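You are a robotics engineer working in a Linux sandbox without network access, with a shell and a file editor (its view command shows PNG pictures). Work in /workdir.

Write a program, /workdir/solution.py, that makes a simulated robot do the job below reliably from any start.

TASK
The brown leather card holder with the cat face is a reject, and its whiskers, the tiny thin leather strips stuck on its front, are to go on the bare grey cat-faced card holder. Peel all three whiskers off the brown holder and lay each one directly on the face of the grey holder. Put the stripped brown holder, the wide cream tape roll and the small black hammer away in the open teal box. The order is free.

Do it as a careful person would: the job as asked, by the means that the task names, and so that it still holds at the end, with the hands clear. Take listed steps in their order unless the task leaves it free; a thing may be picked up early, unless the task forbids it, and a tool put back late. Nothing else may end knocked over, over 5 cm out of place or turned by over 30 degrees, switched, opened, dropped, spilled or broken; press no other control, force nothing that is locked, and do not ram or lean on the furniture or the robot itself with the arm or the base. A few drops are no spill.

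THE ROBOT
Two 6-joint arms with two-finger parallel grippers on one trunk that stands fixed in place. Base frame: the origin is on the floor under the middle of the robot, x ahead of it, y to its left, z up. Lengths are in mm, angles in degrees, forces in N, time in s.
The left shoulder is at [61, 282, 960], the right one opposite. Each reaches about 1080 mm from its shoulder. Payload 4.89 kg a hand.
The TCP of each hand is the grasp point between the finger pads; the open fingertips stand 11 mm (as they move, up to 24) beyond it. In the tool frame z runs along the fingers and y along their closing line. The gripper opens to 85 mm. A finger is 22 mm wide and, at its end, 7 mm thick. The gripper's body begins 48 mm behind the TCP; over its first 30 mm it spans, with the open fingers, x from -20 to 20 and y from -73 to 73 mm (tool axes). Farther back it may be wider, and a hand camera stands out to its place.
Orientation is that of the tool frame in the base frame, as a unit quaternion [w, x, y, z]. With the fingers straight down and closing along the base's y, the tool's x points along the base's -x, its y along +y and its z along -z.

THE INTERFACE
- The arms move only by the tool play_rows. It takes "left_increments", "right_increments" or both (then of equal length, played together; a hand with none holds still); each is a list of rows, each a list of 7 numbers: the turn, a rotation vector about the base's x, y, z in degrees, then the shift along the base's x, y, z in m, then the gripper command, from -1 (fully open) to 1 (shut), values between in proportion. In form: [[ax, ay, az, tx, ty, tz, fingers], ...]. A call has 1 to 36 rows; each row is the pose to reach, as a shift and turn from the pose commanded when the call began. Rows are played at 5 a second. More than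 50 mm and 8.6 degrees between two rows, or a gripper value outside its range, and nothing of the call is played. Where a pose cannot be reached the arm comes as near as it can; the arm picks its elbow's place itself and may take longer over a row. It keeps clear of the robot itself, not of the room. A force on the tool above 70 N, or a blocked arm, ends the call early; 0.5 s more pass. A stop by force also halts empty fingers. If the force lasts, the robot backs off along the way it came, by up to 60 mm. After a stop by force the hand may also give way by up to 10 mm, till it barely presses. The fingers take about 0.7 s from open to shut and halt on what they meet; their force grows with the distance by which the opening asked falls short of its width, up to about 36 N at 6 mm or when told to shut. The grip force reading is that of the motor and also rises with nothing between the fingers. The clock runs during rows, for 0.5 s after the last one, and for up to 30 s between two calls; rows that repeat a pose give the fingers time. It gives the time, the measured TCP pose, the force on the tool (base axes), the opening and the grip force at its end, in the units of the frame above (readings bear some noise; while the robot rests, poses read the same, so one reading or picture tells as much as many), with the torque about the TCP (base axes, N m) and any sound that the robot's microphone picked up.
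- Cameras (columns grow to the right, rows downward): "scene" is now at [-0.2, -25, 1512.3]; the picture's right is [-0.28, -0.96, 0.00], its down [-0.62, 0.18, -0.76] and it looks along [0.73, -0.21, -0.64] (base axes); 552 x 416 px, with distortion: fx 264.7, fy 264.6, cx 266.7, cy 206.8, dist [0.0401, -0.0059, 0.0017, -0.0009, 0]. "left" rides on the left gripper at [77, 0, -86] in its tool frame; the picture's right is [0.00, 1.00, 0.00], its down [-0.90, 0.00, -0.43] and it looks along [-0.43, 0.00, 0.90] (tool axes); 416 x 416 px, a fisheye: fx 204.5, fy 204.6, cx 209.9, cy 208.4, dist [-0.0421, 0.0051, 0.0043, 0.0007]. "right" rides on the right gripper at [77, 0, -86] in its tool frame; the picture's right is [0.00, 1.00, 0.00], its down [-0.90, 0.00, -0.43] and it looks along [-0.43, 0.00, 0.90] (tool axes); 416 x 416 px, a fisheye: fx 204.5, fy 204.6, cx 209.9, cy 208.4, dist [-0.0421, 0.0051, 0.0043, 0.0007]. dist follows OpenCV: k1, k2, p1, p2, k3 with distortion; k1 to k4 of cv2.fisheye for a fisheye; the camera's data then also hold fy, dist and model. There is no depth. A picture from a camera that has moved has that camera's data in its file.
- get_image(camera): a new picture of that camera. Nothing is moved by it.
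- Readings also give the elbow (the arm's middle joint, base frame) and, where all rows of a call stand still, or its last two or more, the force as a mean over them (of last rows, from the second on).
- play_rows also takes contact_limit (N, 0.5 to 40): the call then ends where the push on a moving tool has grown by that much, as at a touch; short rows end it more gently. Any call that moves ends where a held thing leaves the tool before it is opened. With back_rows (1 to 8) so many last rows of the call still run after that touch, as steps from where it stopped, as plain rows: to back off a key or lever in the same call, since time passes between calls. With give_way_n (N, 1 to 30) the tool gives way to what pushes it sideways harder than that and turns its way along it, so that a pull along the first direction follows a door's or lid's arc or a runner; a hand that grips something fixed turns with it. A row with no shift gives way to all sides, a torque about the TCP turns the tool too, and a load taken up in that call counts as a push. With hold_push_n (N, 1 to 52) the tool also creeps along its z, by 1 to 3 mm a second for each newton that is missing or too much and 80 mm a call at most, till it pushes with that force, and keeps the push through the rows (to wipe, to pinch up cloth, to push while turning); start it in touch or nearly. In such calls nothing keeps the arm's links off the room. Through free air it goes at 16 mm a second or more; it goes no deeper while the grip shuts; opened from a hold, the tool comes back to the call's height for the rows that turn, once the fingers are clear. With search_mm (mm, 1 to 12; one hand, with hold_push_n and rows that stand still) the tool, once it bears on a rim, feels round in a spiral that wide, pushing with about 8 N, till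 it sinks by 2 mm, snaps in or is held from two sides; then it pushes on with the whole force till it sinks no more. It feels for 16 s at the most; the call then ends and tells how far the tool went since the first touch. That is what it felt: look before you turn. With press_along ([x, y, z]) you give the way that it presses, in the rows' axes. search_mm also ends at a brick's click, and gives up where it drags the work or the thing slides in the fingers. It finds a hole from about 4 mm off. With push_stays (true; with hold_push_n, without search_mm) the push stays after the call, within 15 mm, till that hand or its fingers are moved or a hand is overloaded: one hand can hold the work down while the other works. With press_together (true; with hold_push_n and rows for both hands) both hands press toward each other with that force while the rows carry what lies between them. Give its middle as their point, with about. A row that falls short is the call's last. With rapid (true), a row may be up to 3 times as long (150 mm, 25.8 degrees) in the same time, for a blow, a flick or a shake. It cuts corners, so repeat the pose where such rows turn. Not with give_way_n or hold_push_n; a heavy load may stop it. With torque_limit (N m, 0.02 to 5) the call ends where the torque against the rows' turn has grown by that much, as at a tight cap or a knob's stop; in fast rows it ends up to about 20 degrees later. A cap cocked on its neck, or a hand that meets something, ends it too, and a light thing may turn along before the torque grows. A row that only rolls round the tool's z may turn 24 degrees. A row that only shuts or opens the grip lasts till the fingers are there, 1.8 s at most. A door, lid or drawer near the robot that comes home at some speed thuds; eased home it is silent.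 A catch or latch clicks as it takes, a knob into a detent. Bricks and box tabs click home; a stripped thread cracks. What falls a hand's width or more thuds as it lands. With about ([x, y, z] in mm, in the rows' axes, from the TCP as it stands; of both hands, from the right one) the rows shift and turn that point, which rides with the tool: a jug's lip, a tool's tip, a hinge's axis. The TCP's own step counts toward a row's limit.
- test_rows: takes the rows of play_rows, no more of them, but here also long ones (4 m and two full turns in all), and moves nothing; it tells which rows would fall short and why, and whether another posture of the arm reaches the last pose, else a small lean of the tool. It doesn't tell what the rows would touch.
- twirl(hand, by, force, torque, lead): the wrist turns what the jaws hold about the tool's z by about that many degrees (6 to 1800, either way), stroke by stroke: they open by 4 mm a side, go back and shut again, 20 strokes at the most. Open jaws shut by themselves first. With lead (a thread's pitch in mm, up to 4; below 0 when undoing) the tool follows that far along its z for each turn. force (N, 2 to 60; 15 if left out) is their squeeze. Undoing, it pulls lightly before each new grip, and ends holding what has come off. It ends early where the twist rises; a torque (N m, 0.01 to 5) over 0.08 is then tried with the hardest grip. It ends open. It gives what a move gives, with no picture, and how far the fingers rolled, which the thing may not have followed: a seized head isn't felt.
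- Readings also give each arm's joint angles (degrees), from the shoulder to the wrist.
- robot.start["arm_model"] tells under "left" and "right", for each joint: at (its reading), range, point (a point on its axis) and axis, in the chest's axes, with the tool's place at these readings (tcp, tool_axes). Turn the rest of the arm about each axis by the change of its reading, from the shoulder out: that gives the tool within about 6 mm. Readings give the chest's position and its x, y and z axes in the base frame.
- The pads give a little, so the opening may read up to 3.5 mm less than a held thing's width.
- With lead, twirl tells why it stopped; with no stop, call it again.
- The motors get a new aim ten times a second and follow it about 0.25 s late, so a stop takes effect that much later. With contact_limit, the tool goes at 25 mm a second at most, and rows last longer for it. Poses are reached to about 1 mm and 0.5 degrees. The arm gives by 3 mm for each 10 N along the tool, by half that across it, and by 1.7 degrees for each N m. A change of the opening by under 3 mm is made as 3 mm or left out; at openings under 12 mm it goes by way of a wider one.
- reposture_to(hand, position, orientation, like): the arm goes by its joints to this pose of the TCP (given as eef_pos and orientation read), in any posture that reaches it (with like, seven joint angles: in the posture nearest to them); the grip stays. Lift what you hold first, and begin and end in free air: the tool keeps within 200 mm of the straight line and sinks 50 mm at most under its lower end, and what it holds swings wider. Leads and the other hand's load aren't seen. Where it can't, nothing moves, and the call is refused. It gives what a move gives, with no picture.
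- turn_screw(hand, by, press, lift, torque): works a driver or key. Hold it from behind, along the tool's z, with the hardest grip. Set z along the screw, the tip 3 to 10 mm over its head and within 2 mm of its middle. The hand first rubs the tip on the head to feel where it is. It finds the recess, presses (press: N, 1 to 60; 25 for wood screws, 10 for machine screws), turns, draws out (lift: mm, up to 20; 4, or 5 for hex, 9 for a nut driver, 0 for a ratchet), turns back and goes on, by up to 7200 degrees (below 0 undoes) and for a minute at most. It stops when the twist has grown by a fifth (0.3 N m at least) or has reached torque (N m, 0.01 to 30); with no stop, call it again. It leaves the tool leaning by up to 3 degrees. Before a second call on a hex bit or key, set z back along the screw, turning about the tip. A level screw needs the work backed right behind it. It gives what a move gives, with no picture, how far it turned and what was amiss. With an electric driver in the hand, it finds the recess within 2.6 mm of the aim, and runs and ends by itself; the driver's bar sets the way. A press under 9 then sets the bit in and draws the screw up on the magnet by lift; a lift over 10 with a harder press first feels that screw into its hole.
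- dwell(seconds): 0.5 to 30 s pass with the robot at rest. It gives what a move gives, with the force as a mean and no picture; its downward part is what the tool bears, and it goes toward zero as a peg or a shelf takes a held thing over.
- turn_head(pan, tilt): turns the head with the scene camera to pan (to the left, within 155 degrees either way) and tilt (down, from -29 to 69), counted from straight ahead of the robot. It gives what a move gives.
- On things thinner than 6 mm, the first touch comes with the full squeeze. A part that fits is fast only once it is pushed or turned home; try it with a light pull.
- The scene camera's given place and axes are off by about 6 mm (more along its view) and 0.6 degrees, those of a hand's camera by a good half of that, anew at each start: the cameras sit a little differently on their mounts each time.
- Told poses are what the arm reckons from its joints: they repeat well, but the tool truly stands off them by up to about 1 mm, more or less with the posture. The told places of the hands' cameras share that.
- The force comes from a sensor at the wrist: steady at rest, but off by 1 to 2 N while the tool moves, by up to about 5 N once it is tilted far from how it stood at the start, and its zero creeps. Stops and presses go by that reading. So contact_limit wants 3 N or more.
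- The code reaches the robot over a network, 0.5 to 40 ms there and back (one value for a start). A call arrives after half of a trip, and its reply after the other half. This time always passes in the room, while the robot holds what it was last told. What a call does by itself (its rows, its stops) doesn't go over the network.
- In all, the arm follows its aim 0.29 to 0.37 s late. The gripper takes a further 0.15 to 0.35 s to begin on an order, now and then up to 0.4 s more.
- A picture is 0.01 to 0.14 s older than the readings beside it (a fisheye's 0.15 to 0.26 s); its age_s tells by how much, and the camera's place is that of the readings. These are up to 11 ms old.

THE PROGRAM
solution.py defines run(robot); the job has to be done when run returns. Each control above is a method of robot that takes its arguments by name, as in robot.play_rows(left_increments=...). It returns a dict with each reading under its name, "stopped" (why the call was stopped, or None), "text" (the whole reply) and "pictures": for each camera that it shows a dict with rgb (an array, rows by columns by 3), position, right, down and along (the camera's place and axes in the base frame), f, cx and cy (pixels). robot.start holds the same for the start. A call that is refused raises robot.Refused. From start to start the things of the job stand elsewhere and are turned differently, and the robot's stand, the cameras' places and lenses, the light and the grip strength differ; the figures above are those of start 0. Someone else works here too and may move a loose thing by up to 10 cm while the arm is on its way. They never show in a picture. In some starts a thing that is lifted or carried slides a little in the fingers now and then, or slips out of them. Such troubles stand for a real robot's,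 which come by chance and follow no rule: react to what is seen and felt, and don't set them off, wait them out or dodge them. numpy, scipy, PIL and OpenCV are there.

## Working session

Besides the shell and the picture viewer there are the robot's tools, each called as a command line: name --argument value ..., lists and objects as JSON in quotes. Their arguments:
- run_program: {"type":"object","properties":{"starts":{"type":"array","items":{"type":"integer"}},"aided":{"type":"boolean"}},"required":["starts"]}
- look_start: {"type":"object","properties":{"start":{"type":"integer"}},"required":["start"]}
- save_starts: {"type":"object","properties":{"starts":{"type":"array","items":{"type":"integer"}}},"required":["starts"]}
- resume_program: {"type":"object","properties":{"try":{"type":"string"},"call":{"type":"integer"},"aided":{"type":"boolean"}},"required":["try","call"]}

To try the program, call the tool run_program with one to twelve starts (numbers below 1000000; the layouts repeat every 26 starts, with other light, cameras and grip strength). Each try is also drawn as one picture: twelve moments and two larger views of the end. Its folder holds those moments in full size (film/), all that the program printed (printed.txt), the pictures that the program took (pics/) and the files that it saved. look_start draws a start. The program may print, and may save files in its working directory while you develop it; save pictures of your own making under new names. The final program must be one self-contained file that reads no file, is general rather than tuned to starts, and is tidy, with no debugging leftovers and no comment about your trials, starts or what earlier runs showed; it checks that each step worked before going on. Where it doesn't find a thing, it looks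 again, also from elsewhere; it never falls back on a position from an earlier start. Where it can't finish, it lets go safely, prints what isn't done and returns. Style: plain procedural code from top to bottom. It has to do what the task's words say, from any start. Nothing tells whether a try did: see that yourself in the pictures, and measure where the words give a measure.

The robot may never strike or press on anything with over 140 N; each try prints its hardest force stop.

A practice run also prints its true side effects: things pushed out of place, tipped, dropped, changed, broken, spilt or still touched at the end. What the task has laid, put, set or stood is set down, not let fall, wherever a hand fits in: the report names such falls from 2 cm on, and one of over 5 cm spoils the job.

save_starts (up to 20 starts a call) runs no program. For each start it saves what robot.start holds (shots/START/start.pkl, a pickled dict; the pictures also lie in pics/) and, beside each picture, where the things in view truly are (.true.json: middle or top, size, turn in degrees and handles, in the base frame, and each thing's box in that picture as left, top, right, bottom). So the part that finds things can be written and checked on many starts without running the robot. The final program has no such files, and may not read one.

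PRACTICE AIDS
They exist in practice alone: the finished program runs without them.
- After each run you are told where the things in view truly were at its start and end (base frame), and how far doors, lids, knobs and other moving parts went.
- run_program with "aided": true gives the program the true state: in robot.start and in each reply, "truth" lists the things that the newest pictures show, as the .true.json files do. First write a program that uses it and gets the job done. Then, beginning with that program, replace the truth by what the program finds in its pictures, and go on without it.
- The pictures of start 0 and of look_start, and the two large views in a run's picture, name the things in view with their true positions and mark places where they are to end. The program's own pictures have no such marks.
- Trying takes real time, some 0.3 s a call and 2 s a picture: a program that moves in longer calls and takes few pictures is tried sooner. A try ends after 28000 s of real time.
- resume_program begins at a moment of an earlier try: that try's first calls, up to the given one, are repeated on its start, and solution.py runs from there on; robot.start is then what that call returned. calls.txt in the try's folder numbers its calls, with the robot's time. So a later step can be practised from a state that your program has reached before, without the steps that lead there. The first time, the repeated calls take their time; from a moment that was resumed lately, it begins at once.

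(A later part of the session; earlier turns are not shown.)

```bash
cd /workdir; ls; ls dev; cat dev/build.sh; wc -l dev/p*.py dev/d9_debug.py; cat dev/ed.py
```

```text
dev
dev_014
pics
runs
shots
solution.py
start0
v.png
v2.png
base.py
build.sh
cam.py
d9_debug.py
e1.py
e2.py
e3.py
e4.py
e5.py
ed.py
layouts.pk
lib.py
mont.py
old_truthjob.py
p1_head.py
p2a_cam.py
p2b_find.py
p3_plan.py
p4_job.py
show.py
slips.py
t_band.py
t_box.py
t_box2.py
t_cal.py
t_cal2.py
t_col.py
t_cover.py
t_crop.py
t_find.py
t_flip.py
t_grey.py
t_inbox.py
t_inhand.py
t_kin.py
t_nose.py
t_plan.py
t_prof.py
t_shape.py
t_start.py
t_tall.py
t_wh.py
t_wh2.py
t_wh3.py
t_wh4.py
t_wh5.py
t_wh6.py
t_wh7.py
x_chaos.py
x_fall.py
x_grip.py
x_head.py
x_len.py
x_probe.py
x_slide.py
cd /workdir; cat dev/p1_head.py dev/p2a_cam.py dev/p2b_find.py dev/p3_plan.py dev/p4_job.py > solution.py
[ "$1" = final ] || cat dev/d9_debug.py >> solution.py
python3 -c "import ast;ast.parse(open('solution.py').read())" && wc -l solution.py
  243 dev/p1_head.py
  139 dev/p2a_cam.py
  205 dev/p2b_find.py
  252 dev/p3_plan.py
  493 dev/p4_job.py
   38 dev/d9_debug.py
 1370 total
def sub(f,a,b):
    f='/workdir/dev/'+f; s=open(f).read(); assert s.count(a)==1,(f,a,s.count(a)); open(f,'w').write(s.replace(a,b))
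def between(f,a,b,new):
    f='/workdir/dev/'+f; s=open(f).read(); i=s.index(a); j=s.index(b,i) if b else len(s); open(f,'w').write(s[:i]+new+s[j:])
P1,P2A,P2B,P3,P4,D9='p1_head.py','p2a_cam.py','p2b_find.py','p3_plan.py','p4_job.py','d9_debug.py'
```

```bash
cd /workdir; cat dev/p1_head.py dev/p2a_cam.py
```

```text
"""Moves the three whiskers from the brown card holder to the grey one, then puts
the brown holder, the tape roll and the hammer into the teal box.

Lengths are in mm and angles in degrees. A pose is a 4 x 4 matrix in the base frame.
"""
import functools
import itertools

import cv2
import numpy as np
from scipy.optimize import least_squares
from scipy.spatial.transform import Rotation

# The bench and the things on it.
BENCH = 750.0                    # height of the bench top
FACE = 4.5                       # a card holder's face over the bench
WHISKER_LENGTH = 26.0
TAPE_OUTER, TAPE_INNER, TAPE_HEIGHT = 44.0, 38.5, 19.0
HAMMER_LENGTH, HEAD_LENGTH, HEAD_THICKNESS = 160.0, 55.0, 17.0
BOX_INNER, BOX_OUTER, BOX_FLOOR, BOX_RIM = 62.0, 65.5, 4.0, 97.0

# The arms: an elbow arm with an offset wrist.
HANDS = ("right", "left")
SIDE = {"left": 1.0, "right": -1.0}
SHOULDER = {"left": np.array([60.0, 420.0, 960.0]), "right": np.array([60.0, -420.0, 960.0])}
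WRIST_ASIDE, WRIST_AHEAD, WRIST_TO_TCP = 133.3, 99.7, 242.1
STRETCH_MIN, STRETCH_MAX, TWIST_MAX = 150.0, 806.0, 171.0
CAMERA_IN_TOOL = np.array([77.0, 0.0, -86.0])
OPEN = 85.0                      # the fingers' full opening
TRAVEL = BENCH + 170.0           # TCP height at which an empty hand clears everything nearby
LOW = BENCH + 48.0               # TCP height at which it clears everything but the box
HOVER = 36.0                     # height of the fingertips over a holder for a last look
HEAP = 55.0                      # how far over the box's floor a thing may come to rest on the others
OVER_RIM = BOX_RIM + 18.0        # the lift that takes a thing from the box's floor to above its rim

# Two ways to pinch a whisker: the opening on the way down, and the openings that show the whisker held.
BY_ENDS = dict(wide=36.0, held=(23.5, 29.0))
BY_SIDES = dict(wide=14.0, held=(1.2, 6.5))

UP = np.array([0.0, 0.0, 1.0])
now = {}                         # the robot, its last reading and what is known so far


class Trouble(Exception):
    """A step that could not be carried out."""


# ---------------------------------------------------------------- poses

def shift(x=0.0, y=0.0, z=0.0):
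    pose = np.eye(4)
    pose[:3, 3] = x, y, z
    return pose


def turn(axis, angle):
    pose = np.eye(4)
    i, j = {"x": (1, 2), "y": (2, 0), "z": (0, 1)}[axis]
    c, s = np.cos(np.radians(angle)), np.sin(np.radians(angle))
    pose[i, i], pose[i, j], pose[j, i], pose[j, j] = c, -s, s, c
    return pose


def on_bench(x, y, yaw):
    return shift(x, y, BENCH) @ turn("z", yaw)


def yaw_of(pose):
    return np.degrees(np.arctan2(pose[1, 0], pose[0, 0]))


def pointing_down(yaw, pitch=0.0, roll=0.0):
    """Fingers down, the camera behind them as seen along yaw; pitch swings the fingers ahead."""
    return turn("z", yaw) @ turn("x", roll) @ turn("y", 180.0 - pitch)


def raised(pose, height):
    return shift(z=height) @ pose


def at_height(pose, z):
    return raised(pose, z - pose[2, 3])


def carry(poses, points):
    """Points given in the frame of each pose, in the frame that the poses are given in."""
    return points @ np.swapaxes(poses[..., :3, :3], -1, -2) + poses[..., None, :3, 3]


def places_in(pose, points):
    """The x and the y of points of any array shape in the frame of a pose."""
    return np.moveaxis((points - pose[:3, 3]) @ pose[:3, :2], -1, 0)


def unit(vectors):
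    return vectors / np.linalg.norm(vectors, axis=-1, keepdims=True)


def apart(a, b):
    return np.linalg.norm(a[:2, 3] - b[:2, 3])


def tilt_of(poses):
    return np.degrees(np.arccos(np.clip(-poses[..., 2, 2], -1.0, 1.0)))


# ---------------------------------------------------------------- the arm's shape

def wrist_axis(hand, position, along):
    """The axis of the last joint but one, and how far the arm is stretched to reach it."""
    wrist = position - WRIST_TO_TCP * along - SHOULDER[hand]
    radius = np.maximum(np.hypot(wrist[..., 0], wrist[..., 1]), WRIST_ASIDE)
    heading = np.arctan2(wrist[..., 1], wrist[..., 0]) + SIDE[hand] * np.arcsin(WRIST_ASIDE / radius)
    across = np.stack([-np.sin(heading), np.cos(heading), 0.0 * heading], -1)
    axis = unit(np.cross(along, across))
    return axis, np.linalg.norm(wrist + SIDE[hand] * WRIST_ASIDE * across - WRIST_AHEAD * axis, axis=-1)


def posture(hand, poses):
    """The arm's stretch and the twist of its last joint at these tool poses."""
    along, ahead = poses[..., :3, 2], -poses[..., :3, 0]
    axis, stretch = wrist_axis(hand, poses[..., :3, 3], along)
    sine = np.sum(np.cross(ahead, axis) * along, -1)
    return stretch, np.degrees(np.arctan2(sine, np.sum(ahead * axis, -1)))


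def twist_between(hand, start, poses):
    return np.abs(posture(hand, poses)[1] - posture(hand, start)[1])


def reachable(hand, poses, spare=0.0):
    stretch, twist = posture(hand, poses)
    return (stretch > STRETCH_MIN + spare) & (stretch < STRETCH_MAX - spare) & (np.abs(twist) < TWIST_MAX - spare / 2)


def fingertip(width):
    """How far the fingertips stand beyond the TCP at this opening."""
    return np.sqrt(57.5 ** 2 - (width / 2 - 5.7) ** 2) - 33.0


@functools.lru_cache
def hand_outline(width):
    """Points on the outside of the fingers, the gripper's body and the camera, in the tool frame."""
    tip, half = fingertip(width), width / 2
    elbow = (14.0, 62.0 + width * 0.08, -64.0 - width * 0.28)
    finger = [(11.0, half + 7.5, tip), (11.0, half + 13.0, tip - 34.0), (14.0, half + 31.5, tip - 50.0), elbow,
              (14.0, 55.0, -100.0)]
    link = [(20.0, half + 10.0, tip - 42.0), (20.0, 20.0, -66.0), (30.0, 38.0, -66.0), (32.0, 32.0, -240.0)]
    points = []
    for chain in (finger, link):
        for a, b in zip(chain, chain[1:]):
            points += list(np.linspace(a, b, 6))
    points = [p * (sx, sy, 1) for p in points for sx in (1, -1) for sy in (1, -1)]
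    for along in (0.0, 0.35):
        points += [CAMERA_IN_TOOL * (1 - along, 1, 1) + corner
                   for corner in itertools.product((-16, 16), (-22, 22), (-30, 10))]
    return np.unique(np.round(points, 1), axis=0)


# ---------------------------------------------------------------- moving

def note(reading):
    now["reading"] = reading
    return reading


def tool(hand):
    """The measured pose of a hand's TCP."""
    w, x, y, z = now["reading"][hand + "_orientation"]
    pose = shift(*now["reading"][hand + "_eef_pos"])
    pose[:3, :3] = Rotation.from_quat([x, y, z, w]).as_matrix()
    return pose


def opening(hand):
    return now["reading"][hand + "_width"]


def play(hand, poses, **options):
    """Plays one call's worth of poses; returns why it stopped, or None."""
    start = now["aim"][hand]
    grip = float(np.clip(1.0 - 2.0 * now["width"][hand] / OPEN, -1.0, 1.0))
    rows = []
    for pose in poses:
        spin = Rotation.from_matrix(pose[:3, :3] @ start[:3, :3].T).as_rotvec(degrees=True)
        rows.append([*spin.tolist(), *((pose[:3, 3] - start[:3, 3]) / 1000.0).tolist(), grip])
    reading = note(now["robot"].play_rows(**{hand + "_increments": rows}, **options))
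    astray = np.linalg.norm(tool(hand)[:3, 3] - poses[-1][:3, 3]) > 4.0
    now["aim"][hand] = tool(hand) if reading["stopped"] or astray or "hold_push_n" in options else poses[-1]
    return reading["stopped"]


def way_between(hand, start, goal):
    """Closely spaced poses along a straight line; a long turn keeps within the last joint's range."""
    t = np.linspace(0.0, 1.0, 400)[:, None]
    poses = np.tile(np.eye(4), (len(t), 1, 1))
    poses[:, :3, 3] = (1 - t) * start[:3, 3] + t * goal[:3, 3]
    first, last = posture(hand, start)[1], posture(hand, goal)[1]
    if abs(last - first) < 45.0:
        spin = Rotation.from_matrix(goal[:3, :3] @ start[:3, :3].T).as_rotvec()
        poses[:, :3, :3] = Rotation.from_rotvec(t * spin).as_matrix() @ start[:3, :3]
    else:
        along = unit((1 - t) * start[:3, 2] + t * goal[:3, 2])
        axis = wrist_axis(hand, poses[:, :3, 3], along)[0]
        twist = np.radians((1 - t) * first + t * last)
        back = -(np.cos(twist) * axis + np.sin(twist) * np.cross(axis, along))
        poses[:, :3, :3] = np.stack([back, np.cross(along, back), along], -1)
    return poses


def go(hand, *goals, width=None, step=40.0, settle=0, **options):
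    """Moves through the goals, at most step mm a row; returns why it stopped, or None."""
    if width is not None:
        now["width"][hand] = width
    rows, start = [], now["aim"][hand]
    for goal in goals:
        poses = way_between(hand, start, goal)
        spins = Rotation.from_matrix(poses[1:, :3, :3] @ np.swapaxes(poses[:-1, :3, :3], 1, 2)).magnitude()
        lengths = np.linalg.norm(np.diff(poses[:, :3, 3], axis=0), axis=1)
        effort = np.cumsum(np.maximum(np.degrees(spins) / 7.5, lengths / step) + 1e-9)
        marks = np.linspace(0.0, effort[-1], int(np.ceil(effort[-1])) + 1)[1:-1]
        rows += list(poses[np.searchsorted(effort, marks) + 1]) + [goal]
        start = goal
    rows += [start] * settle
    for part in np.array_split(np.array(rows), int(np.ceil(len(rows) / 22))):
        stopped = play(hand, part, **options)
        if stopped:
            return stopped
    return None


def set_fingers(hand, width):
    now["width"][hand] = width
    return play(hand, [now["aim"][hand]] * 6)


def touch(hand, goal, step=1.5, force=3.0):
    """Moves slowly towards the goal; tells whether it met something on the way."""
    return go(hand, goal, step=step, contact_limit=force) is not None


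def press(hand, force):
    play(hand, [now["aim"][hand]] * 5, hold_push_n=force)


# ---------------------------------------------------------------- cameras

def as_view(camera, picture):
    """A picture with its camera's told pose and a mask of the pixels that show the room."""
    told = shift(*picture["position"])
    told[:3, :3] = Rotation.from_matrix(np.stack([picture["right"], picture["down"], picture["along"]], 1)).as_matrix()
    rgb = np.asarray(picture["rgb"], np.float32)
    clear = np.ones(rgb.shape[:2], np.uint8)
    if camera in HANDS:
        clear[:] = 0
        cv2.circle(clear, (round(picture["cx"]), round(picture["cy"])), round(0.49 * len(clear)), 1, -1)
    view = dict(camera=camera, told=told, rgb=rgb, level=cv2.GaussianBlur(np.log(rgb + 6.0), (0, 0), 0.6), clear=clear, fisheye=picture["model"] == "fisheye",
                focal=np.array([picture["f"], picture["fy"]]), middle=np.array([picture["cx"], picture["cy"]]),
                bend=np.asarray(picture["dist"], float))
    if camera in HANDS:
        hide_own_hand(view)
    return view


def hide_own_hand(view):
    width = opening(view["camera"])
    tip, half = fingertip(width), width / 2
    outline = [(-11, half - 1, tip + 1), (11, half - 1, tip + 1), (11, half + 9, tip + 1), (11, half + 15, tip - 34),
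               (14, half + 34, tip - 50), (14, 76, -90), (30, 0, -75), (30, 0, -58), (20, max(half - 8, 0), tip - 50),
               (-11, half - 1, tip - 40)]
    for side in (1, -1):
        corners = np.array(outline) * (1, side, 1)
        edge = np.concatenate([np.linspace(a, b, 8) for a, b in zip(corners, np.roll(corners, -1, 0))])
        hull = pixels(view, carry(tool(view["camera"]), edge))
        cv2.fillPoly(view["clear"], [np.round(hull).astype(np.int32)], 0)
    if now.get("load"):
        hull = cv2.convexHull(pixels(view, carry(tool(view["camera"]), now["load"]["body"])).astype(np.int32))
        cv2.fillPoly(view["clear"], [hull], 0)
    view["clear"][round(0.77 * len(view["clear"])):] = 0
    view["clear"] = cv2.erode(view["clear"], np.ones((9, 9), np.uint8))


def camera_pose(view, mount=None):
    """Where the camera truly stood: its told pose, corrected by how it sits on its mount."""
    return view["told"] @ (now["mount"].get(view["camera"], np.eye(4)) if mount is None else mount)


def pixels(view, points):
    pose, k = camera_pose(view), view["bend"]
    local = (points - pose[:3, 3]) @ pose[:3, :3]
    x, y, z = local[..., 0], local[..., 1], local[..., 2]
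    if view["fisheye"]:
        off = np.hypot(x, y) + 1e-9
        angle = np.arctan2(off, z)
        t = angle * angle
        scale = angle * (1 + t * (k[0] + t * (k[1] + t * (k[2] + t * k[3])))) / off
        flat = np.stack([x * scale, y * scale], -1)
    else:
        z = np.maximum(z, 0.4 * np.hypot(x, y) + 1e-9)
        x, y = x / z, y / z
        t = x * x + y * y
        scale = 1 + t * (k[0] + t * (k[1] + t * k[4]))
        flat = np.stack([x * scale + 2 * k[2] * x * y + k[3] * (t + 2 * x * x),
                         y * scale + k[2] * (t + 2 * y * y) + 2 * k[3] * x * y], -1)
    return flat * view["focal"] + view["middle"]


def sample(image, spots, border=cv2.BORDER_CONSTANT):
    """The image's values at these pixel places, whatever the shape of their array."""
    flat = spots.reshape(-1, 2).astype(np.float32)
    padded = np.concatenate([flat, np.zeros((-len(flat) % 1024, 2), np.float32)]).reshape(-1, 1024, 2)
    values = cv2.remap(image, padded, None, cv2.INTER_LINEAR, borderMode=border)
    return values.reshape(-1, *image.shape[2:])[:len(flat)].reshape(*spots.shape[:-1], *image.shape[2:])


def grid(frame, half_x, half_y, cell):
    """Points that cover a frame's plane, rows along its y and columns along its x."""
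    xs, ys = (np.arange(-round(half / cell), round(half / cell) + 1) * cell for half in (half_x, half_y))
    return frame[:3, 3] + xs[None, :, None] * frame[:3, 0] + ys[:, None, None] * frame[:3, 1]


def top_down(view, points, layer="rgb"):
    """The picture redrawn on a grid of points, and which of them it shows."""
    spots = pixels(view, points)
    return sample(view[layer], spots), sample(view["clear"], spots) > 0


def contrast(rgb):
    """Fine detail of a picture as 8-bit grey, whatever the light on it."""
    level = cv2.GaussianBlur(np.log(rgb[..., 0] + 8.0), (0, 0), 1.0)
    return np.clip(128 + 250 * (level - cv2.GaussianBlur(level, (0, 0), 8.0)), 0, 255).astype(np.uint8)


def shared_marks(first, second):
    """Marks on the bench that two views both show, as the points where each of them sees them."""
    eyes = [camera_pose(view)[:3, 3] for view in (first, second)]
    points = grid(shift(*((eyes[0] + eyes[1]) / 2)[:2], BENCH), 280, 280, 1.25)
    (a, seen_a), (b, seen_b) = top_down(first, points), top_down(second, points)
    usable = seen_a & seen_b
    for eye in eyes:
        usable &= np.linalg.norm(points - eye, axis=-1) < 2.2 * (eye[2] - BENCH)
    usable = cv2.erode(usable.astype(np.uint8), np.ones((19, 19), np.uint8))
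    a, b = contrast(a), contrast(b)
    here = cv2.goodFeaturesToTrack(a, 250, 0.05, 8, mask=usable, blockSize=7)
    if here is None:
        return np.zeros((0, 3)), np.zeros((0, 3))
    there, found, misfit = cv2.calcOpticalFlowPyrLK(a, b, here, None, winSize=(19, 19), maxLevel=2)
    back = cv2.calcOpticalFlowPyrLK(b, a, there, None, winSize=(19, 19), maxLevel=2)[0]
    good = ((found[:, 0] > 0) & (misfit[:, 0] < 22) & (np.linalg.norm(back - here, axis=-1)[:, 0] < 0.5)
            & (np.linalg.norm(there - here, axis=-1)[:, 0] < 18))
    return [points[0, 0] + 1.25 * np.pad(spots[good, 0], ((0, 0), (0, 1))) for spots in (here, there)]


def as_mount(numbers):
    mount = shift(*numbers[:3])
    mount[:3, :3] = Rotation.from_rotvec(numbers[3:], degrees=True).as_matrix()
    return mount


def calibrate(views):
    """Finds how a hand's camera sits on its mount, so that its views agree on the marks of the bench."""
    numbers, camera = np.zeros(6), views[0]["camera"]
    for slack in (3.0, 0.8):
        rays = [(view, (marks - camera_pose(view)[:3, 3]) @ camera_pose(view)[:3, :3])
                for pair in itertools.combinations(views, 2) for view, marks in zip(pair, shared_marks(*pair))]

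        def gaps(numbers):
            ends = []
            for view, local in rays:
                pose = camera_pose(view, as_mount(numbers))
                down = local @ pose[:3, :3].T
                ends.append(pose[:2, 3] + down[:, :2] * (BENCH - pose[2, 3]) / down[:, 2:])
            return np.concatenate(ends[::2]) - np.concatenate(ends[1::2])

        def misfits(numbers):
            gap = gaps(numbers)
            damped = gap / np.sqrt(1.0 + np.sum(gap ** 2, 1, keepdims=True) / slack ** 2)
            return np.r_[damped.ravel(), numbers / (2.5, 2.5, 5.0, 0.3, 0.3, 0.3)]

        numbers = least_squares(misfits, numbers).x
        now["mount"][camera] = as_mount(numbers)
    return np.sum(np.linalg.norm(gaps(numbers), axis=1) < 1.2) >= 60
```

```bash
cd /workdir; cat dev/p2b_find.py
```

```text
# ---------------------------------------------------------------- finding things by their outlines

def outline(corners, cue, closed=True):
    """Points along an anticlockwise outline, as rows of place, outward normal and colour cue."""
    corners = np.array(corners, float)
    rows = []
    for a, b in zip(corners, np.roll(corners, -1, 0) if closed else corners[1:]):
        count, along = max(round(np.linalg.norm(b - a) / 3.0), 1), unit(b - a)
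        rows += [(*(a + (b - a) * (i + 0.5) / count), along[1], -along[0], *cue) for i in range(count)]
    return np.array(rows)


def circle(radius):
    angles = np.radians(np.arange(0.0, 360.0, 7.5))
    return radius * np.stack([np.cos(angles), np.sin(angles)], 1)


def ring(cue):
    return np.r_[outline(circle(TAPE_OUTER), cue), outline(circle(TAPE_INNER)[::-1], cue)]


def mirrored(corners):
    return corners + [(-x, y) for x, y in corners[::-1]]


# A cue weighs the logarithms of red, green and blue; it is higher inside the outline than outside.
REDDER, DULLER, DARKER = (6.5, -6.5, 0.0), (2.7, -4.0, -1.4), (-0.7, -0.7, -0.7)
CREAMIER, LESS_TEAL, LIGHTER = (11.0, 0.0, -8.5), (12.0, -6.0, -6.0), (3.0, 2.0, 0.0)
POCKET = mirrored([(50, -36.5), (50, 22), (10, 21), (7, 14.5), (2, 12.5)])
EARS = mirrored([(50, 22), (50, 27), (39, 37), (28, 33), (12, 36)])

# For each thing: the height of its outline, the turn after which it looks the same, and the outline.
SHAPES = {
    "brown holder": (2.5, 360, np.r_[outline(POCKET, REDDER), outline(EARS, DULLER, closed=False)]),
    "brown holder's back": (4.0, 360, outline([(50, -36.5)] + EARS + [(-50, -36.5)], REDDER)),
    "grey holder": (2.5, 360, outline([(50, -36.5)] + EARS + [(-50, -36.5)], DULLER)),
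    "tape roll": (TAPE_HEIGHT, 1, ring(CREAMIER)),
    "tape roll in the box": (TAPE_HEIGHT, 1, ring(LIGHTER)),
    "hammer": (8.0, 360, outline([(-80, -27.5), (-63, -27.5), (-63, -6), (79, -7), (79, 7), (-63, 6), (-63, 27.5),
                                  (-80, 27.5)], DARKER)),
    "box": (BOX_RIM, 90, outline(mirrored([(63, -63), (63, 63)]), LESS_TEAL)),
}
SURE = {"brown holder": 0.76, "grey holder": 0.8, "tape roll": 0.62, "hammer": 0.8, "box": 0.72}   # match to be trusted


def likely_poses(view, name, centre, radius):
    """The few poses around a centre at which the thing's outline matches the picture's edges best."""
    height, symmetry, rows = SHAPES[name]
    rows = rows[::2]
    cell = max(1.5, (camera_pose(view)[2, 3] - BENCH - height) / 120.0)
    rim, side = int(np.hypot(rows[:, 0], rows[:, 1]).max() / cell) + 1, 2 * int(radius / cell) + 1
    points = grid(shift(*centre + height * UP), *[(side // 2 + rim) * cell] * 2, cell)
    level, seen = top_down(view, points, "level")
    cues, kinds = np.unique(rows[:, 4:], axis=0, return_inverse=True)
    facing = {}
    for kind, cue in enumerate(cues.astype(np.float32)):
        down_y, down_x = np.gradient(-4.0 * cv2.GaussianBlur(level @ cue, (0, 0), 1.3))
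        steep = np.hypot(down_x, down_y) + 1e-6
        for way, (x, y) in enumerate(circle(1.0)[::2].astype(np.float32)):
            facing[kind, way] = np.where(seen, (x * down_x + y * down_y) * np.tanh(steep) / steep, np.float32(0.3))
    best, best_yaw = np.full((side, side), -np.inf), np.zeros((side, side))
    for yaw in np.arange(0.0, symmetry, 5.0):
        spots = np.round(rows[:, :2] @ turn("z", yaw)[:2, :2].T / cell).astype(int) + rim
        ways = np.round((np.degrees(np.arctan2(rows[:, 3], rows[:, 2])) + yaw) / 15.0).astype(int) % 24
        score = np.zeros((side, side), np.float32)
        for (x, y), kind, way in zip(spots, kinds.ravel(), ways):
            score += facing[kind, way][y:y + side, x:x + side]
        best_yaw[score > best] = yaw
        best = np.maximum(best, score)
    poses = []
    for _ in range(40):
        y, x = np.unravel_index(np.argmax(best), best.shape)
        poses.append(shift(*points[y + rim, x + rim] - height * UP) @ turn("z", best_yaw[y, x]))
        cv2.circle(best, (int(x), int(y)), round(20 / cell), -len(rows), -1)
    return list(itertools.islice((pose for pose in poses if has_its_colours(view, name, pose)), 4)) or poses[:1]


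def fit_outline(view, name, pose, share=0.7):
    """Slides and turns the outline onto the picture's edges; gives the pose and how well they match (up to 1).

    The match falls where less than the given share of the outline is in view.
    """
    height, symmetry, rows = SHAPES[name]
    offsets = np.arange(-60, 61) * 0.25
    span = round((1.2 + 0.005 * np.linalg.norm(camera_pose(view)[:3, 3] - pose[:3, 3])) / 0.25)
    lever = np.radians(rows[:, 0] * rows[:, 3] - rows[:, 1] * rows[:, 2])
    across = np.insert(rows[:, None, :2] + offsets[:, None] * rows[:, None, 2:4], 2, height, axis=-1)
    for pace in (2.0, 0.7, 0.25):
        level, seen = top_down(view, carry(pose, across), "level")
        profile = np.sum(level * rows[:, None, 4:], -1)
        seen = np.roll(seen, span, 1) & np.roll(seen, -span, 1)
        steps = seen * (np.roll(profile, span, 1) - np.roll(profile, -span, 1))
        steps[:, :span] = steps[:, -span:] = 0.0
        paces = pace * np.arange(-3, 4)
        moves = np.array(list(itertools.product(paces, paces, 0.8 * paces if symmetry > 1 else [0.0])))
        slid = np.clip(np.round(moves @ np.c_[rows[:, 2:4], lever].T / 0.25).astype(int) + 60, 0, 120)
        met = steps[np.arange(len(rows)), slid]
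        best = np.argmax(np.sum(met / (2.0 + np.abs(met)), 1))
        pose = pose @ shift(*moves[best, :2]) @ turn("z", moves[best, 2])
    return pose, np.tanh(met[best]).sum() / max(seen[:, 60].sum(), share * len(rows))


def has_its_colours(view, name, pose):
    """Tells the brown holder from the grey one, the hammer from shapes on the tan floor, the box by its walls."""
    if "holder" in name:
        level, seen = top_down(view, grid(pose @ shift(0.0, -8.0, FACE), 44, 20, 4.0), "level")
        return seen.any() and (np.median(redness(level)[seen]) > 0.22) == ("brown" in name)
    if name == "hammer":
        level, seen = top_down(view, grid(pose @ shift(-25.0), 70, 40, 4.0), "level")
        return seen.any() and np.percentile((level[..., 0] - level[..., 2])[seen], 25) < 0.15
    if name == "box":
        level, seen = top_down(view, grid(raised(pose, BOX_RIM), 52, 52, 4.0), "level")
        inside = redness(level)[seen]
        if len(inside) < 50 or np.percentile(inside, 6) < max(np.median(inside) - 0.35, -0.13):
            return False
        walls = [pose @ turn("z", side) @ shift(BOX_OUTER, 0.0, 55.0) @ turn("y", 90) for side in range(0, 360, 90)]
        facing = [grid(wall, 36, 54, 9.0) for wall in walls if (camera_pose(view)[:3, 3] - wall[:3, 3]) @ wall[:3, 2] > 30.0]
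        if facing:
            level, seen = top_down(view, np.array(facing), "level")
            return seen.sum() < 20 or np.median(redness(level)[seen]) < -0.27
    return True


def redness(level):
    return level[..., 0] - level[..., 1]


def spot(view, name, centre, radius):
    """The best match for a thing within a radius of a point of the surface it lies on."""
    shapes = [name] + ["brown holder's back"] * (name == "brown holder" and now["stripped"])
    fits = [fit_outline(view, shape, pose) for shape in shapes for pose in likely_poses(view, shape, centre, radius)]
    return max(((pose, match * has_its_colours(view, name, pose)) for pose, match in fits), key=lambda fit: fit[1])


# ---------------------------------------------------------------- finding whiskers

STRIP_CELL = 0.5
STRIP = np.array([(x, 0.0, 0.0) for x in np.linspace(-WHISKER_LENGTH / 2, WHISKER_LENGTH / 2, 9)])
NOSE = np.c_[circle(4.5)[::6] + (0.0, -7.5), np.full(8, FACE)]


def disc(diameter):
    return cv2.getStructuringElement(cv2.MORPH_ELLIPSE, (2 * round(diameter / STRIP_CELL / 2) + 1,) * 2)


def holders_out():
    return [now[name] for name in ("brown holder", "grey holder") if name not in now["stowed"]]


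def strips(evidence, points, least):
    """The whisker-long streaks in a map of evidence (0 to 1) over a grid of points, the clearest first."""
    evidence, found = evidence.astype(np.float32), []
    half = round(11.0 / STRIP_CELL)
    lines = np.zeros((18, 2 * half + 1, 2 * half + 1), np.float32)
    for line, end in zip(lines, np.round(half * np.array([turn("z", 10 * i)[:2, 0] for i in range(18)])).astype(int)):
        cv2.line(line, (half - end).tolist(), (half + end).tolist(), 1.0)
    for _ in range(6):
        widened = cv2.dilate(evidence, disc(2.0))
        scores = np.array([cv2.filter2D(widened, -1, line / line.sum(), borderType=cv2.BORDER_CONSTANT) for line in lines])
        way, y, x = np.unravel_index(np.argmax(scores), scores.shape)
        if scores[way, y, x] < least:
            break
        pose = shift(*points[y, x]) @ turn("z", 10 * way)
        for _ in range(5):
            along, across = np.abs(places_in(pose, points))
            near = (along < 17.5) & (across < 3.5)
            weights = np.minimum(evidence[near], 0.5) ** 3 + 1e-9
            axis = np.linalg.eigh(np.cov(points[near, :2].T, aweights=weights))[1][:, 1]
            pose = shift(*np.average(points[near], 0, weights)) @ turn("z", np.degrees(np.arctan2(axis[1], axis[0])))
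        if evidence[(along > 19.0) & (along < 30.0) & (across < 3.5)].sum() < 0.5 * evidence[near].sum():
            found.append(pose)
        evidence[(along < 17.5) & (across < 4.5)] = 0.0
    return found


def red_streaks(level):
    """Evidence for thin things that are redder than their ground, away from the bench's edge and the tan floor."""
    red = cv2.GaussianBlur(redness(level), (0, 0), 1.0)
    ground = cv2.blur(cv2.morphologyEx(red, cv2.MORPH_OPEN, disc(8.0)), (9, 9))
    floor = (level[..., 1] - level[..., 2] > np.maximum(red + 0.12, 0.27)).astype(np.uint8)
    floor = cv2.dilate(cv2.erode(floor, disc(6.0)), disc(44.0))
    return np.clip((red - np.maximum(ground + 0.05, 0.1)) / 0.12, 0.0, 1.0) * (floor == 0)


def stuck_whiskers(sightings):
    """The whiskers on the brown holder, in its frame. Brown on brown, they show by their dark flanks alone."""
    points = grid(shift(0.0, -8.0, FACE), 64, 44, STRIP_CELL)
    x, y = np.abs(points[..., 0]), points[..., 1]
    plain = (x < 44.0) & (y > -30.5) & (y < 18.5) & (np.hypot(x, y - 21.5) > 11.5)
    beyond = (x > 51.0) | (y < -38.0) | (y > 23.0) | (np.hypot(x, y - 22.5) < 7.0)
    streaks = []
    for view, pose in sightings:
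        level, seen = top_down(view, carry(pose, points), "level")
        dark = cv2.morphologyEx(cv2.GaussianBlur(level[..., :2].mean(-1), (0, 0), 0.7), cv2.MORPH_BLACKHAT, disc(3.0))
        flanks = np.clip((dark - np.median(dark[plain]) * 2.0) / 0.08, 0.0, 1.0)
        streaks.append(cv2.dilate(seen * (flanks * plain + red_streaks(level) * beyond), disc(2.0)))
    return strips(np.mean(streaks, 0), points, 0.68)


def loose_whiskers(view, frame, points):
    """The whiskers that stand out by their colour on a grid of points, both in the given frame."""
    level, seen = top_down(view, carry(frame, points), "level")
    return strips(red_streaks(level) * seen, points, 0.5)
```

```bash
cd /workdir; cat dev/p3_plan.py
```

```text
# ---------------------------------------------------------------- ways to take and to place

def resting(pose, points, z):
    """The pose, raised or lowered until the lowest of its points lies at height z."""
    return raised(pose, z - carry(pose, points)[:, 2].min())


def pad_corners(width):
    return np.array([(x, y * (width / 2 + 7.5), fingertip(width)) for x in (-11, 11) for y in (-1, 1)])


def pinch(x, y, yaw, pitch, roll, width, z):
    """A tool pose whose fingertips reach down to height z with their lowest stretch at (x, y)."""
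    pose = pointing_down(yaw, pitch, roll)
    lowest = np.array([np.clip(pitch / 15.0, -1.0, 1.0) * 7.0, 0.0, fingertip(width)])
    pose[:2, 3] = np.array([x, y]) - (pose[:3, :3] @ lowest)[:2]
    return resting(pose, pad_corners(width), z)


def nearness(poses):
    """How far places in the box's frame lie from its middle towards the robot."""
    return poses[..., :2, 3] @ unit(np.linalg.inv(now["box"])[:2, 3])


def holder_ways():
    """The holder is taken across its pocket near one end and let in with its other end first.

    Where it lies face down, its brown back shows at the ears, and it is taken across them.
    """
    holder = now["brown holder"]
    level, seen = top_down(now["views"][-1], grid(holder @ shift(0.0, 28.0, FACE), 40, 2, 2.0), "level")
    face_down = seen.any() and np.median(redness(level)[seen]) > 0.22
    middle, width = (0.0, 74.0) if face_down else (-8.0, 59.0)
    body = np.array([(x * 51.0, y * 37.5, z) for x in (-1, 1) for y in (-1, 1) for z in (0.0, FACE)])
    grasps, places = [], []
    for end in (0, 180):
        crowded = sum(max(clutter(holder @ turn("z", end) @ shift(-36.0, y)) - 12.0, 0.0) for y in (-52.0, 52.0))
        for flip, pitch in itertools.product((0, 180), range(0, 41, 8)):
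            grasp = shift(0.0, middle) @ turn("z", end) @ pinch(-36.0, 0.0, flip, -pitch if flip else pitch, 0.0, width, 0.0)
            grasps.append((grasp, 0.2 * pitch + 5.0 * (flip == 0) + crowded, end))
        for side, slope, ahead, aside in itertools.product(range(0, 360, 90), range(30, 66, 4), range(-8, 25, 8), (-6, 0, 6)):
            place = turn("z", side) @ shift(ahead, aside) @ turn("y", slope) @ turn("z", end)
            short = max(45.0 - ahead - 51.0 * np.cos(np.radians(slope)), 0.0)
            places.append((resting(place, body, BOX_FLOOR), 1.5 * slope + 2.0 * short, end))
    return dict(body=body, grasps=grasps, places=places, wide=width + 11.0, held=(width - 7.0, width + 7.0),
                free=width + 9.0, feel=8.0, leeway=14.0)


def tape_ways():
    """The roll is taken by its wall and let in with its other side first, towards the box's near corner."""
    body = np.array([(x, y, z) for x, y in circle(TAPE_OUTER)[::2] for z in (0.0, TAPE_HEIGHT)])
    wall = (TAPE_OUTER + TAPE_INNER) / 2
    grasps, places = [], []
    for around in range(0, 360, 30):
        for flip, pitch in itertools.product((0, 180), (-30, -15, 0, 15, 30)):
            grasp = turn("z", around) @ pinch(0.0, wall, flip, pitch, 0.0, 6.0, 6.0 - abs(pitch) / 15.0)
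            grasps.append((grasp, 0.4 * abs(pitch) + clutter(now["tape roll"] @ turn("z", around) @ shift(0.0, 58.0)), around))
        for side, slope, x, y in itertools.product(range(0, 360, 45), (6, 12, 18, 24), (-10, 0, 10), (-10, 0, 10)):
            place = shift(x, y) @ turn("z", side) @ turn("x", slope) @ turn("z", -around)
            places.append((resting(place, body, BOX_FLOOR), slope - 0.5 * nearness(place), around))
    return dict(body=body, grasps=grasps, places=places, wide=22.0, held=(2.0, 12.0), free=16.0, feel=0.0, leeway=20.0)


def clutter(pose):
    """How unlike the bare cloth the latest picture looks around a place where a finger is to go down."""
    level, seen = top_down(now["views"][-1], grid(pose, 22, 12, 2.0), "level")
    around, seen_around = top_down(now["views"][-1], grid(pose, 120, 120, 8.0), "level")
    if not seen.any():
        return 20.0
    return 15.0 * (np.percentile(level[seen] @ DULLER, 80) - np.percentile(around[seen_around] @ DULLER, 15))


def hammer_ways():
    """The hammer is longer than the box: it goes in head first and leans from corner to corner."""
    half, radius = HAMMER_LENGTH / 2, HEAD_THICKNESS / 2
    body = np.array([(x - half + radius, y * HEAD_LENGTH / 2, z + radius) for y in (-1, 1)
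                     for x, z in ((radius, 0), (-radius, 0), (0, radius), (0, -radius))]
                    + [(x, y, 1.0) for x in np.linspace(-60.0, half, 15) for y in (-7.0, 7.0)])
    grasps, places = [], []
    for x, flip, pitch, roll in itertools.product((-20, -5, 10, 25, 40), (0, 180), range(-40, 41, 10), range(-24, 25, 12)):
        grasp = pinch(x, 0.0, flip, pitch, roll, 14.0, 1.0)
        grasps.append((grasp, 0.5 * (x + 20) + 30.0 * (x > 25) + 0.5 * abs(pitch) + 2.0 * abs(roll), 0))
    for corner, slope, gap, roll in itertools.product(range(45, 360, 90), (35, 40, 45, 52, 60), (40, 46, 54), (-20, 0, 20)):
        head = turn("z", corner) @ shift(gap - BOX_INNER * 2 ** 0.5)
        place = head @ turn("y", -slope) @ turn("x", roll) @ shift(half - radius, 0.0, -radius)
        cost = slope + max(gap, 46) + 0.15 * nearness(head) + 1.5 * abs(roll)
        places.append((resting(place, body, BOX_FLOOR), cost, 0))
    return dict(body=body, grasps=grasps, places=places, wide=38.0, held=(7.0, 20.0), free=28.0, feel=0.0, leeway=40.0)


WAYS = {"brown holder": holder_ways, "tape roll": tape_ways, "hammer": hammer_ways}


def room_inside(poses, points):
    """How far points that enter the box stay from its walls; the poses are in the box's frame."""
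    spots = carry(poses, points)
    return np.maximum(BOX_INNER - np.abs(spots[..., :2]).max(-1), spots[..., 2] - BOX_RIM).min(-1)


def room_outside(poses, width):
    """How far a hand at these poses stays from the outside of the box."""
    if "box" not in now:
        return np.full(poses.shape[:-2], np.inf)
    spots = carry(np.linalg.inv(now["box"]) @ poses, hand_outline(width))
    return np.maximum(np.abs(spots[..., :2]).max(-1) - BOX_OUTER, spots[..., 2] - BOX_RIM).min(-1)


def best_drop(hand, ways, grasp, key, start, spare):
    """The cheapest placement in the box for a thing held at this grasp, as its cost and the tool's pose."""
    places = np.array([place for place, _, other in ways["places"] if other == key])
    costs = np.array([cost for _, cost, other in ways["places"] if other == key])
    drops = now["box"] @ places @ grasp
    good = reachable(hand, drops, spare) & reachable(hand, raised(drops, OVER_RIM), spare)
    if not good.any():
        return np.inf, None
    places, drops, costs = places[good], drops[good], costs[good]
    room = np.minimum(room_inside(places, ways["body"]), room_inside(places @ grasp, hand_outline(ways["free"])))
    costs = costs + 0.15 * tilt_of(drops) + 3.0 * np.maximum(8.0 - room, 0.0) + np.where(room < 3.5, np.inf, 0.0)
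    costs += 0.15 * np.maximum(twist_between(hand, start, drops) - 40.0, 0.0)
    return costs.min(), drops[np.argmin(costs)]


def best_grasp(name, ways, hands):
    """The hand and the grasp that bring a thing into the box with the least tilting and the most room."""
    body = hand_outline(ways["wide"])
    options = []
    for hand, (grasp, cost, key) in itertools.product(hands, ways["grasps"]):
        pick = now[name] @ grasp
        if not (reachable(hand, pick, 6.0) and reachable(hand, at_height(pick, TRAVEL), 6.0)):
            continue
        if carry(pick, body)[body[:, 2] < -30.0, 2].min() < BENCH + 22.0 or room_outside(pick, ways["wide"]) < 8.0:
            continue
        cost += sum(40.0 * (apart(pick, failed) < 25.0) for failed in now["failed"]) + 10.0 * (hand != now["hand"])
        options.append((cost + best_drop(hand, ways, grasp, key, pick, 6.0)[0], hand, grasp, key))
    cost, hand, grasp, key = min(options, key=lambda option: option[0], default=(np.inf, None, None, None))
    if not np.isfinite(cost):
        raise Trouble(f"neither arm can bring the {name} into the box")
    return hand, grasp, key


def gaps_to(poses, points, half_x, half_y):
    """How far points stay outside a rectangle around each pose."""
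    if not len(points):
        return np.full(poses.shape[:-2], np.inf)
    local = np.abs(carry(np.linalg.inv(poses), np.asarray(points)))
    return np.maximum(local[..., 0] - half_x, local[..., 1] - half_y).min(-1)


def points_of(whiskers):
    return [point for whisker in whiskers for point in carry(whisker, STRIP)]


def cheapest(hand, poses, costs, width, what):
    """The number of the cheapest tool pose that is in reach and clear of the box."""
    costs = costs + 0.02 * twist_between(hand, now["aim"][hand], poses)
    for index in np.argsort(np.where(reachable(hand, poses, 4.0), costs, np.inf))[:3000]:
        if reachable(hand, poses[index], 4.0) and room_outside(poses[index], width) > 8.0:
            return index
    raise Trouble("the hand can't get to " + what)


def relief(points, whiskers=(), margin=0.0):
    """How high the holders and these whiskers stand over the bench, at the points or within a margin of them."""
    height = np.zeros(points.shape[:-1])
    for holder in holders_out():
        x, y = places_in(holder, points)
        nose = np.hypot(x, y + 7.5) < 4.5 + margin
        lip = 0.2 * np.maximum(y + margin - 11.0, 0.0) * (np.abs(x) < 35.0 + margin)
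        height += (FACE - 0.5 + nose + lip) * (np.abs(x) < 51.0 + margin) * (np.abs(y + 7.5) < 30.0 + margin)
    for whisker in whiskers:
        x, y = places_in(whisker, points)
        height += 6.0 * (np.abs(x) < WHISKER_LENGTH / 2 + margin) * (np.abs(y) < 2.5 + margin)
    return height


def underside(whisker):
    """Points along a whisker, at the heights at which it rests on what lies under it."""
    along = np.linspace(-1.0, 1.0, 27)
    points = carry(whisker, along[:, None] * STRIP[-1])
    lines = np.linspace(-4.0, 4.0, 33)[:, None] * along
    lines += (relief(points) - lines).max(1, keepdims=True)
    points[:, 2] = BENCH + lines[np.argmin(lines.mean(1))]
    return points


def rise_to_rest(poses, grip, whiskers, margin):
    """How far each tool pose must be raised for the fingertips to stay on top of all that they sweep over."""
    across = np.linspace(np.mean(grip["held"]) / 2, grip["wide"] / 2 + 7.5, 5)
    soles = carry(poses, np.array([(x, side * y, fingertip(grip["wide"]))
                                   for x in np.linspace(-11.0, 11.0, 12) for y in across for side in (1, -1)]))
    return (BENCH + relief(soles, whiskers, margin) - soles[..., 2]).max(1)


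def pinches(grip):
    """The grasps of one kind in a whisker's frame, and their costs on level ground.

    A whisker is curved and may roll out of a pinch across it, most of all where the pads span all of it.
    """
    if grip is BY_ENDS:
        shapes = [(0.0, y, yaw, roll, 0.04 * y * y + 0.5 * abs(roll))
                  for y in range(-8, 9) for yaw in (90, -90) for roll in range(-6, 7, 3)]
    else:
        shapes = [(x, 0.0, yaw, 0.0, 9.0 + 0.12 * (abs(x) - 9.0) ** 2) for x in range(-16, 17) for yaw in (0, 180)]
    return (np.array([pinch(x, y, yaw, 0.0, roll, grip["wide"], 0.0) for x, y, yaw, roll, _ in shapes]),
            np.array([shape[-1] for shape in shapes]))


def whisker_grasp(hand, base, whiskers, others):
    """The whisker that is best taken first, the kind of pinch, the grasp, and how much higher the fingers will land.

    The pads have to reach down to the whisker's underside, without treading on another whisker.
    """
    placed = [now[base] @ whisker for whisker in whiskers + others]
    options, poses, costs = [], [], []
    for index, grip in itertools.product(range(len(whiskers)), (BY_ENDS, BY_SIDES)):
        grasps, cost = pinches(grip)
        picks, crowd = placed[index] @ grasps, placed[:index] + placed[index + 1:]
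        x, _, z = np.moveaxis(carry(np.linalg.inv(picks), underside(placed[index])), -1, 0)
        short = np.where(np.abs(x) < 10.5, z, -np.inf).max(1) - fingertip(grip["wide"])
        for margin, weight in ((0.3, 8.0), (1.5, 2.0), (3.0, 0.7)):
            cost += weight * np.maximum(short + rise_to_rest(picks, grip, crowd, margin) - 0.6 * (grip is BY_ENDS), 0.0)
        for failed in now["failed"]:
            alike = np.abs(picks[:, :3, 1] @ failed[:3, 1])
            cost += alike * np.maximum(12.0 - 0.6 * np.linalg.norm(picks[:, :2, 3] - failed[:2, 3], axis=1), 0.0)
        options += [(index, grip, grasp, rise) for grasp, rise in zip(grasps, rise_to_rest(picks, grip, [], 1.5))]
        poses, costs = poses + list(picks), costs + list(cost)
    best = cheapest(hand, np.array(poses), np.array(costs), BY_ENDS["wide"], "a whisker")
    now["cost"] = costs[best]
    return options[best]


def whisker_place(hand, grip, grasp, laid):
    """Where on the grey holder's face the held whisker goes: beside the nose, and clear of those laid before."""
    x, y, yaw = np.reshape(np.meshgrid(np.arange(-33, 34, 6), np.arange(-26, 11, 3), np.arange(0, 360, 15)), (3, -1))
    places = np.tile(np.eye(4), (len(x), 1, 1))
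    places[:, :3, :3] = Rotation.from_rotvec(yaw[:, None] * UP, degrees=True).as_matrix()
    places[:, :3, 3] = np.c_[x, y, np.full(len(x), FACE)]
    drops, crowd = now["grey holder"] @ places @ grasp, [now["grey holder"] @ whisker for whisker in laid]
    costs = np.min([np.hypot(x - a, y - b) for a, b in ((-27, 1), (-27, -18), (27, -8))], 0)
    costs += 0.15 * np.abs((yaw + 90) % 180 - 90) + 0.2 * np.maximum(twist_between(hand, now["aim"][hand], drops) - 40.0, 0.0)
    costs += 4.0 * (rise_to_rest(drops, grip, crowd, 0.5) + rise_to_rest(drops, grip, crowd, 3.0))
    costs += 4.0 * np.maximum(5.0 - gaps_to(places, points_of(laid) + list(NOSE), WHISKER_LENGTH / 2, 2.5), 0.0)
    costs += 10.0 * np.maximum(6.0 - inside_face(places), 0.0)
    return places[cheapest(hand, drops, costs, grip["wide"], "the grey holder's face")]


def inside_face(whiskers):
    """How far whiskers, given in a holder's frame, stay inside the edge of its face."""
    points = carry(whiskers, STRIP)
    return np.minimum(50.0 - np.abs(points[..., 0]), 29.0 - np.abs(points[..., 1] + 7.5)).min(-1)
```

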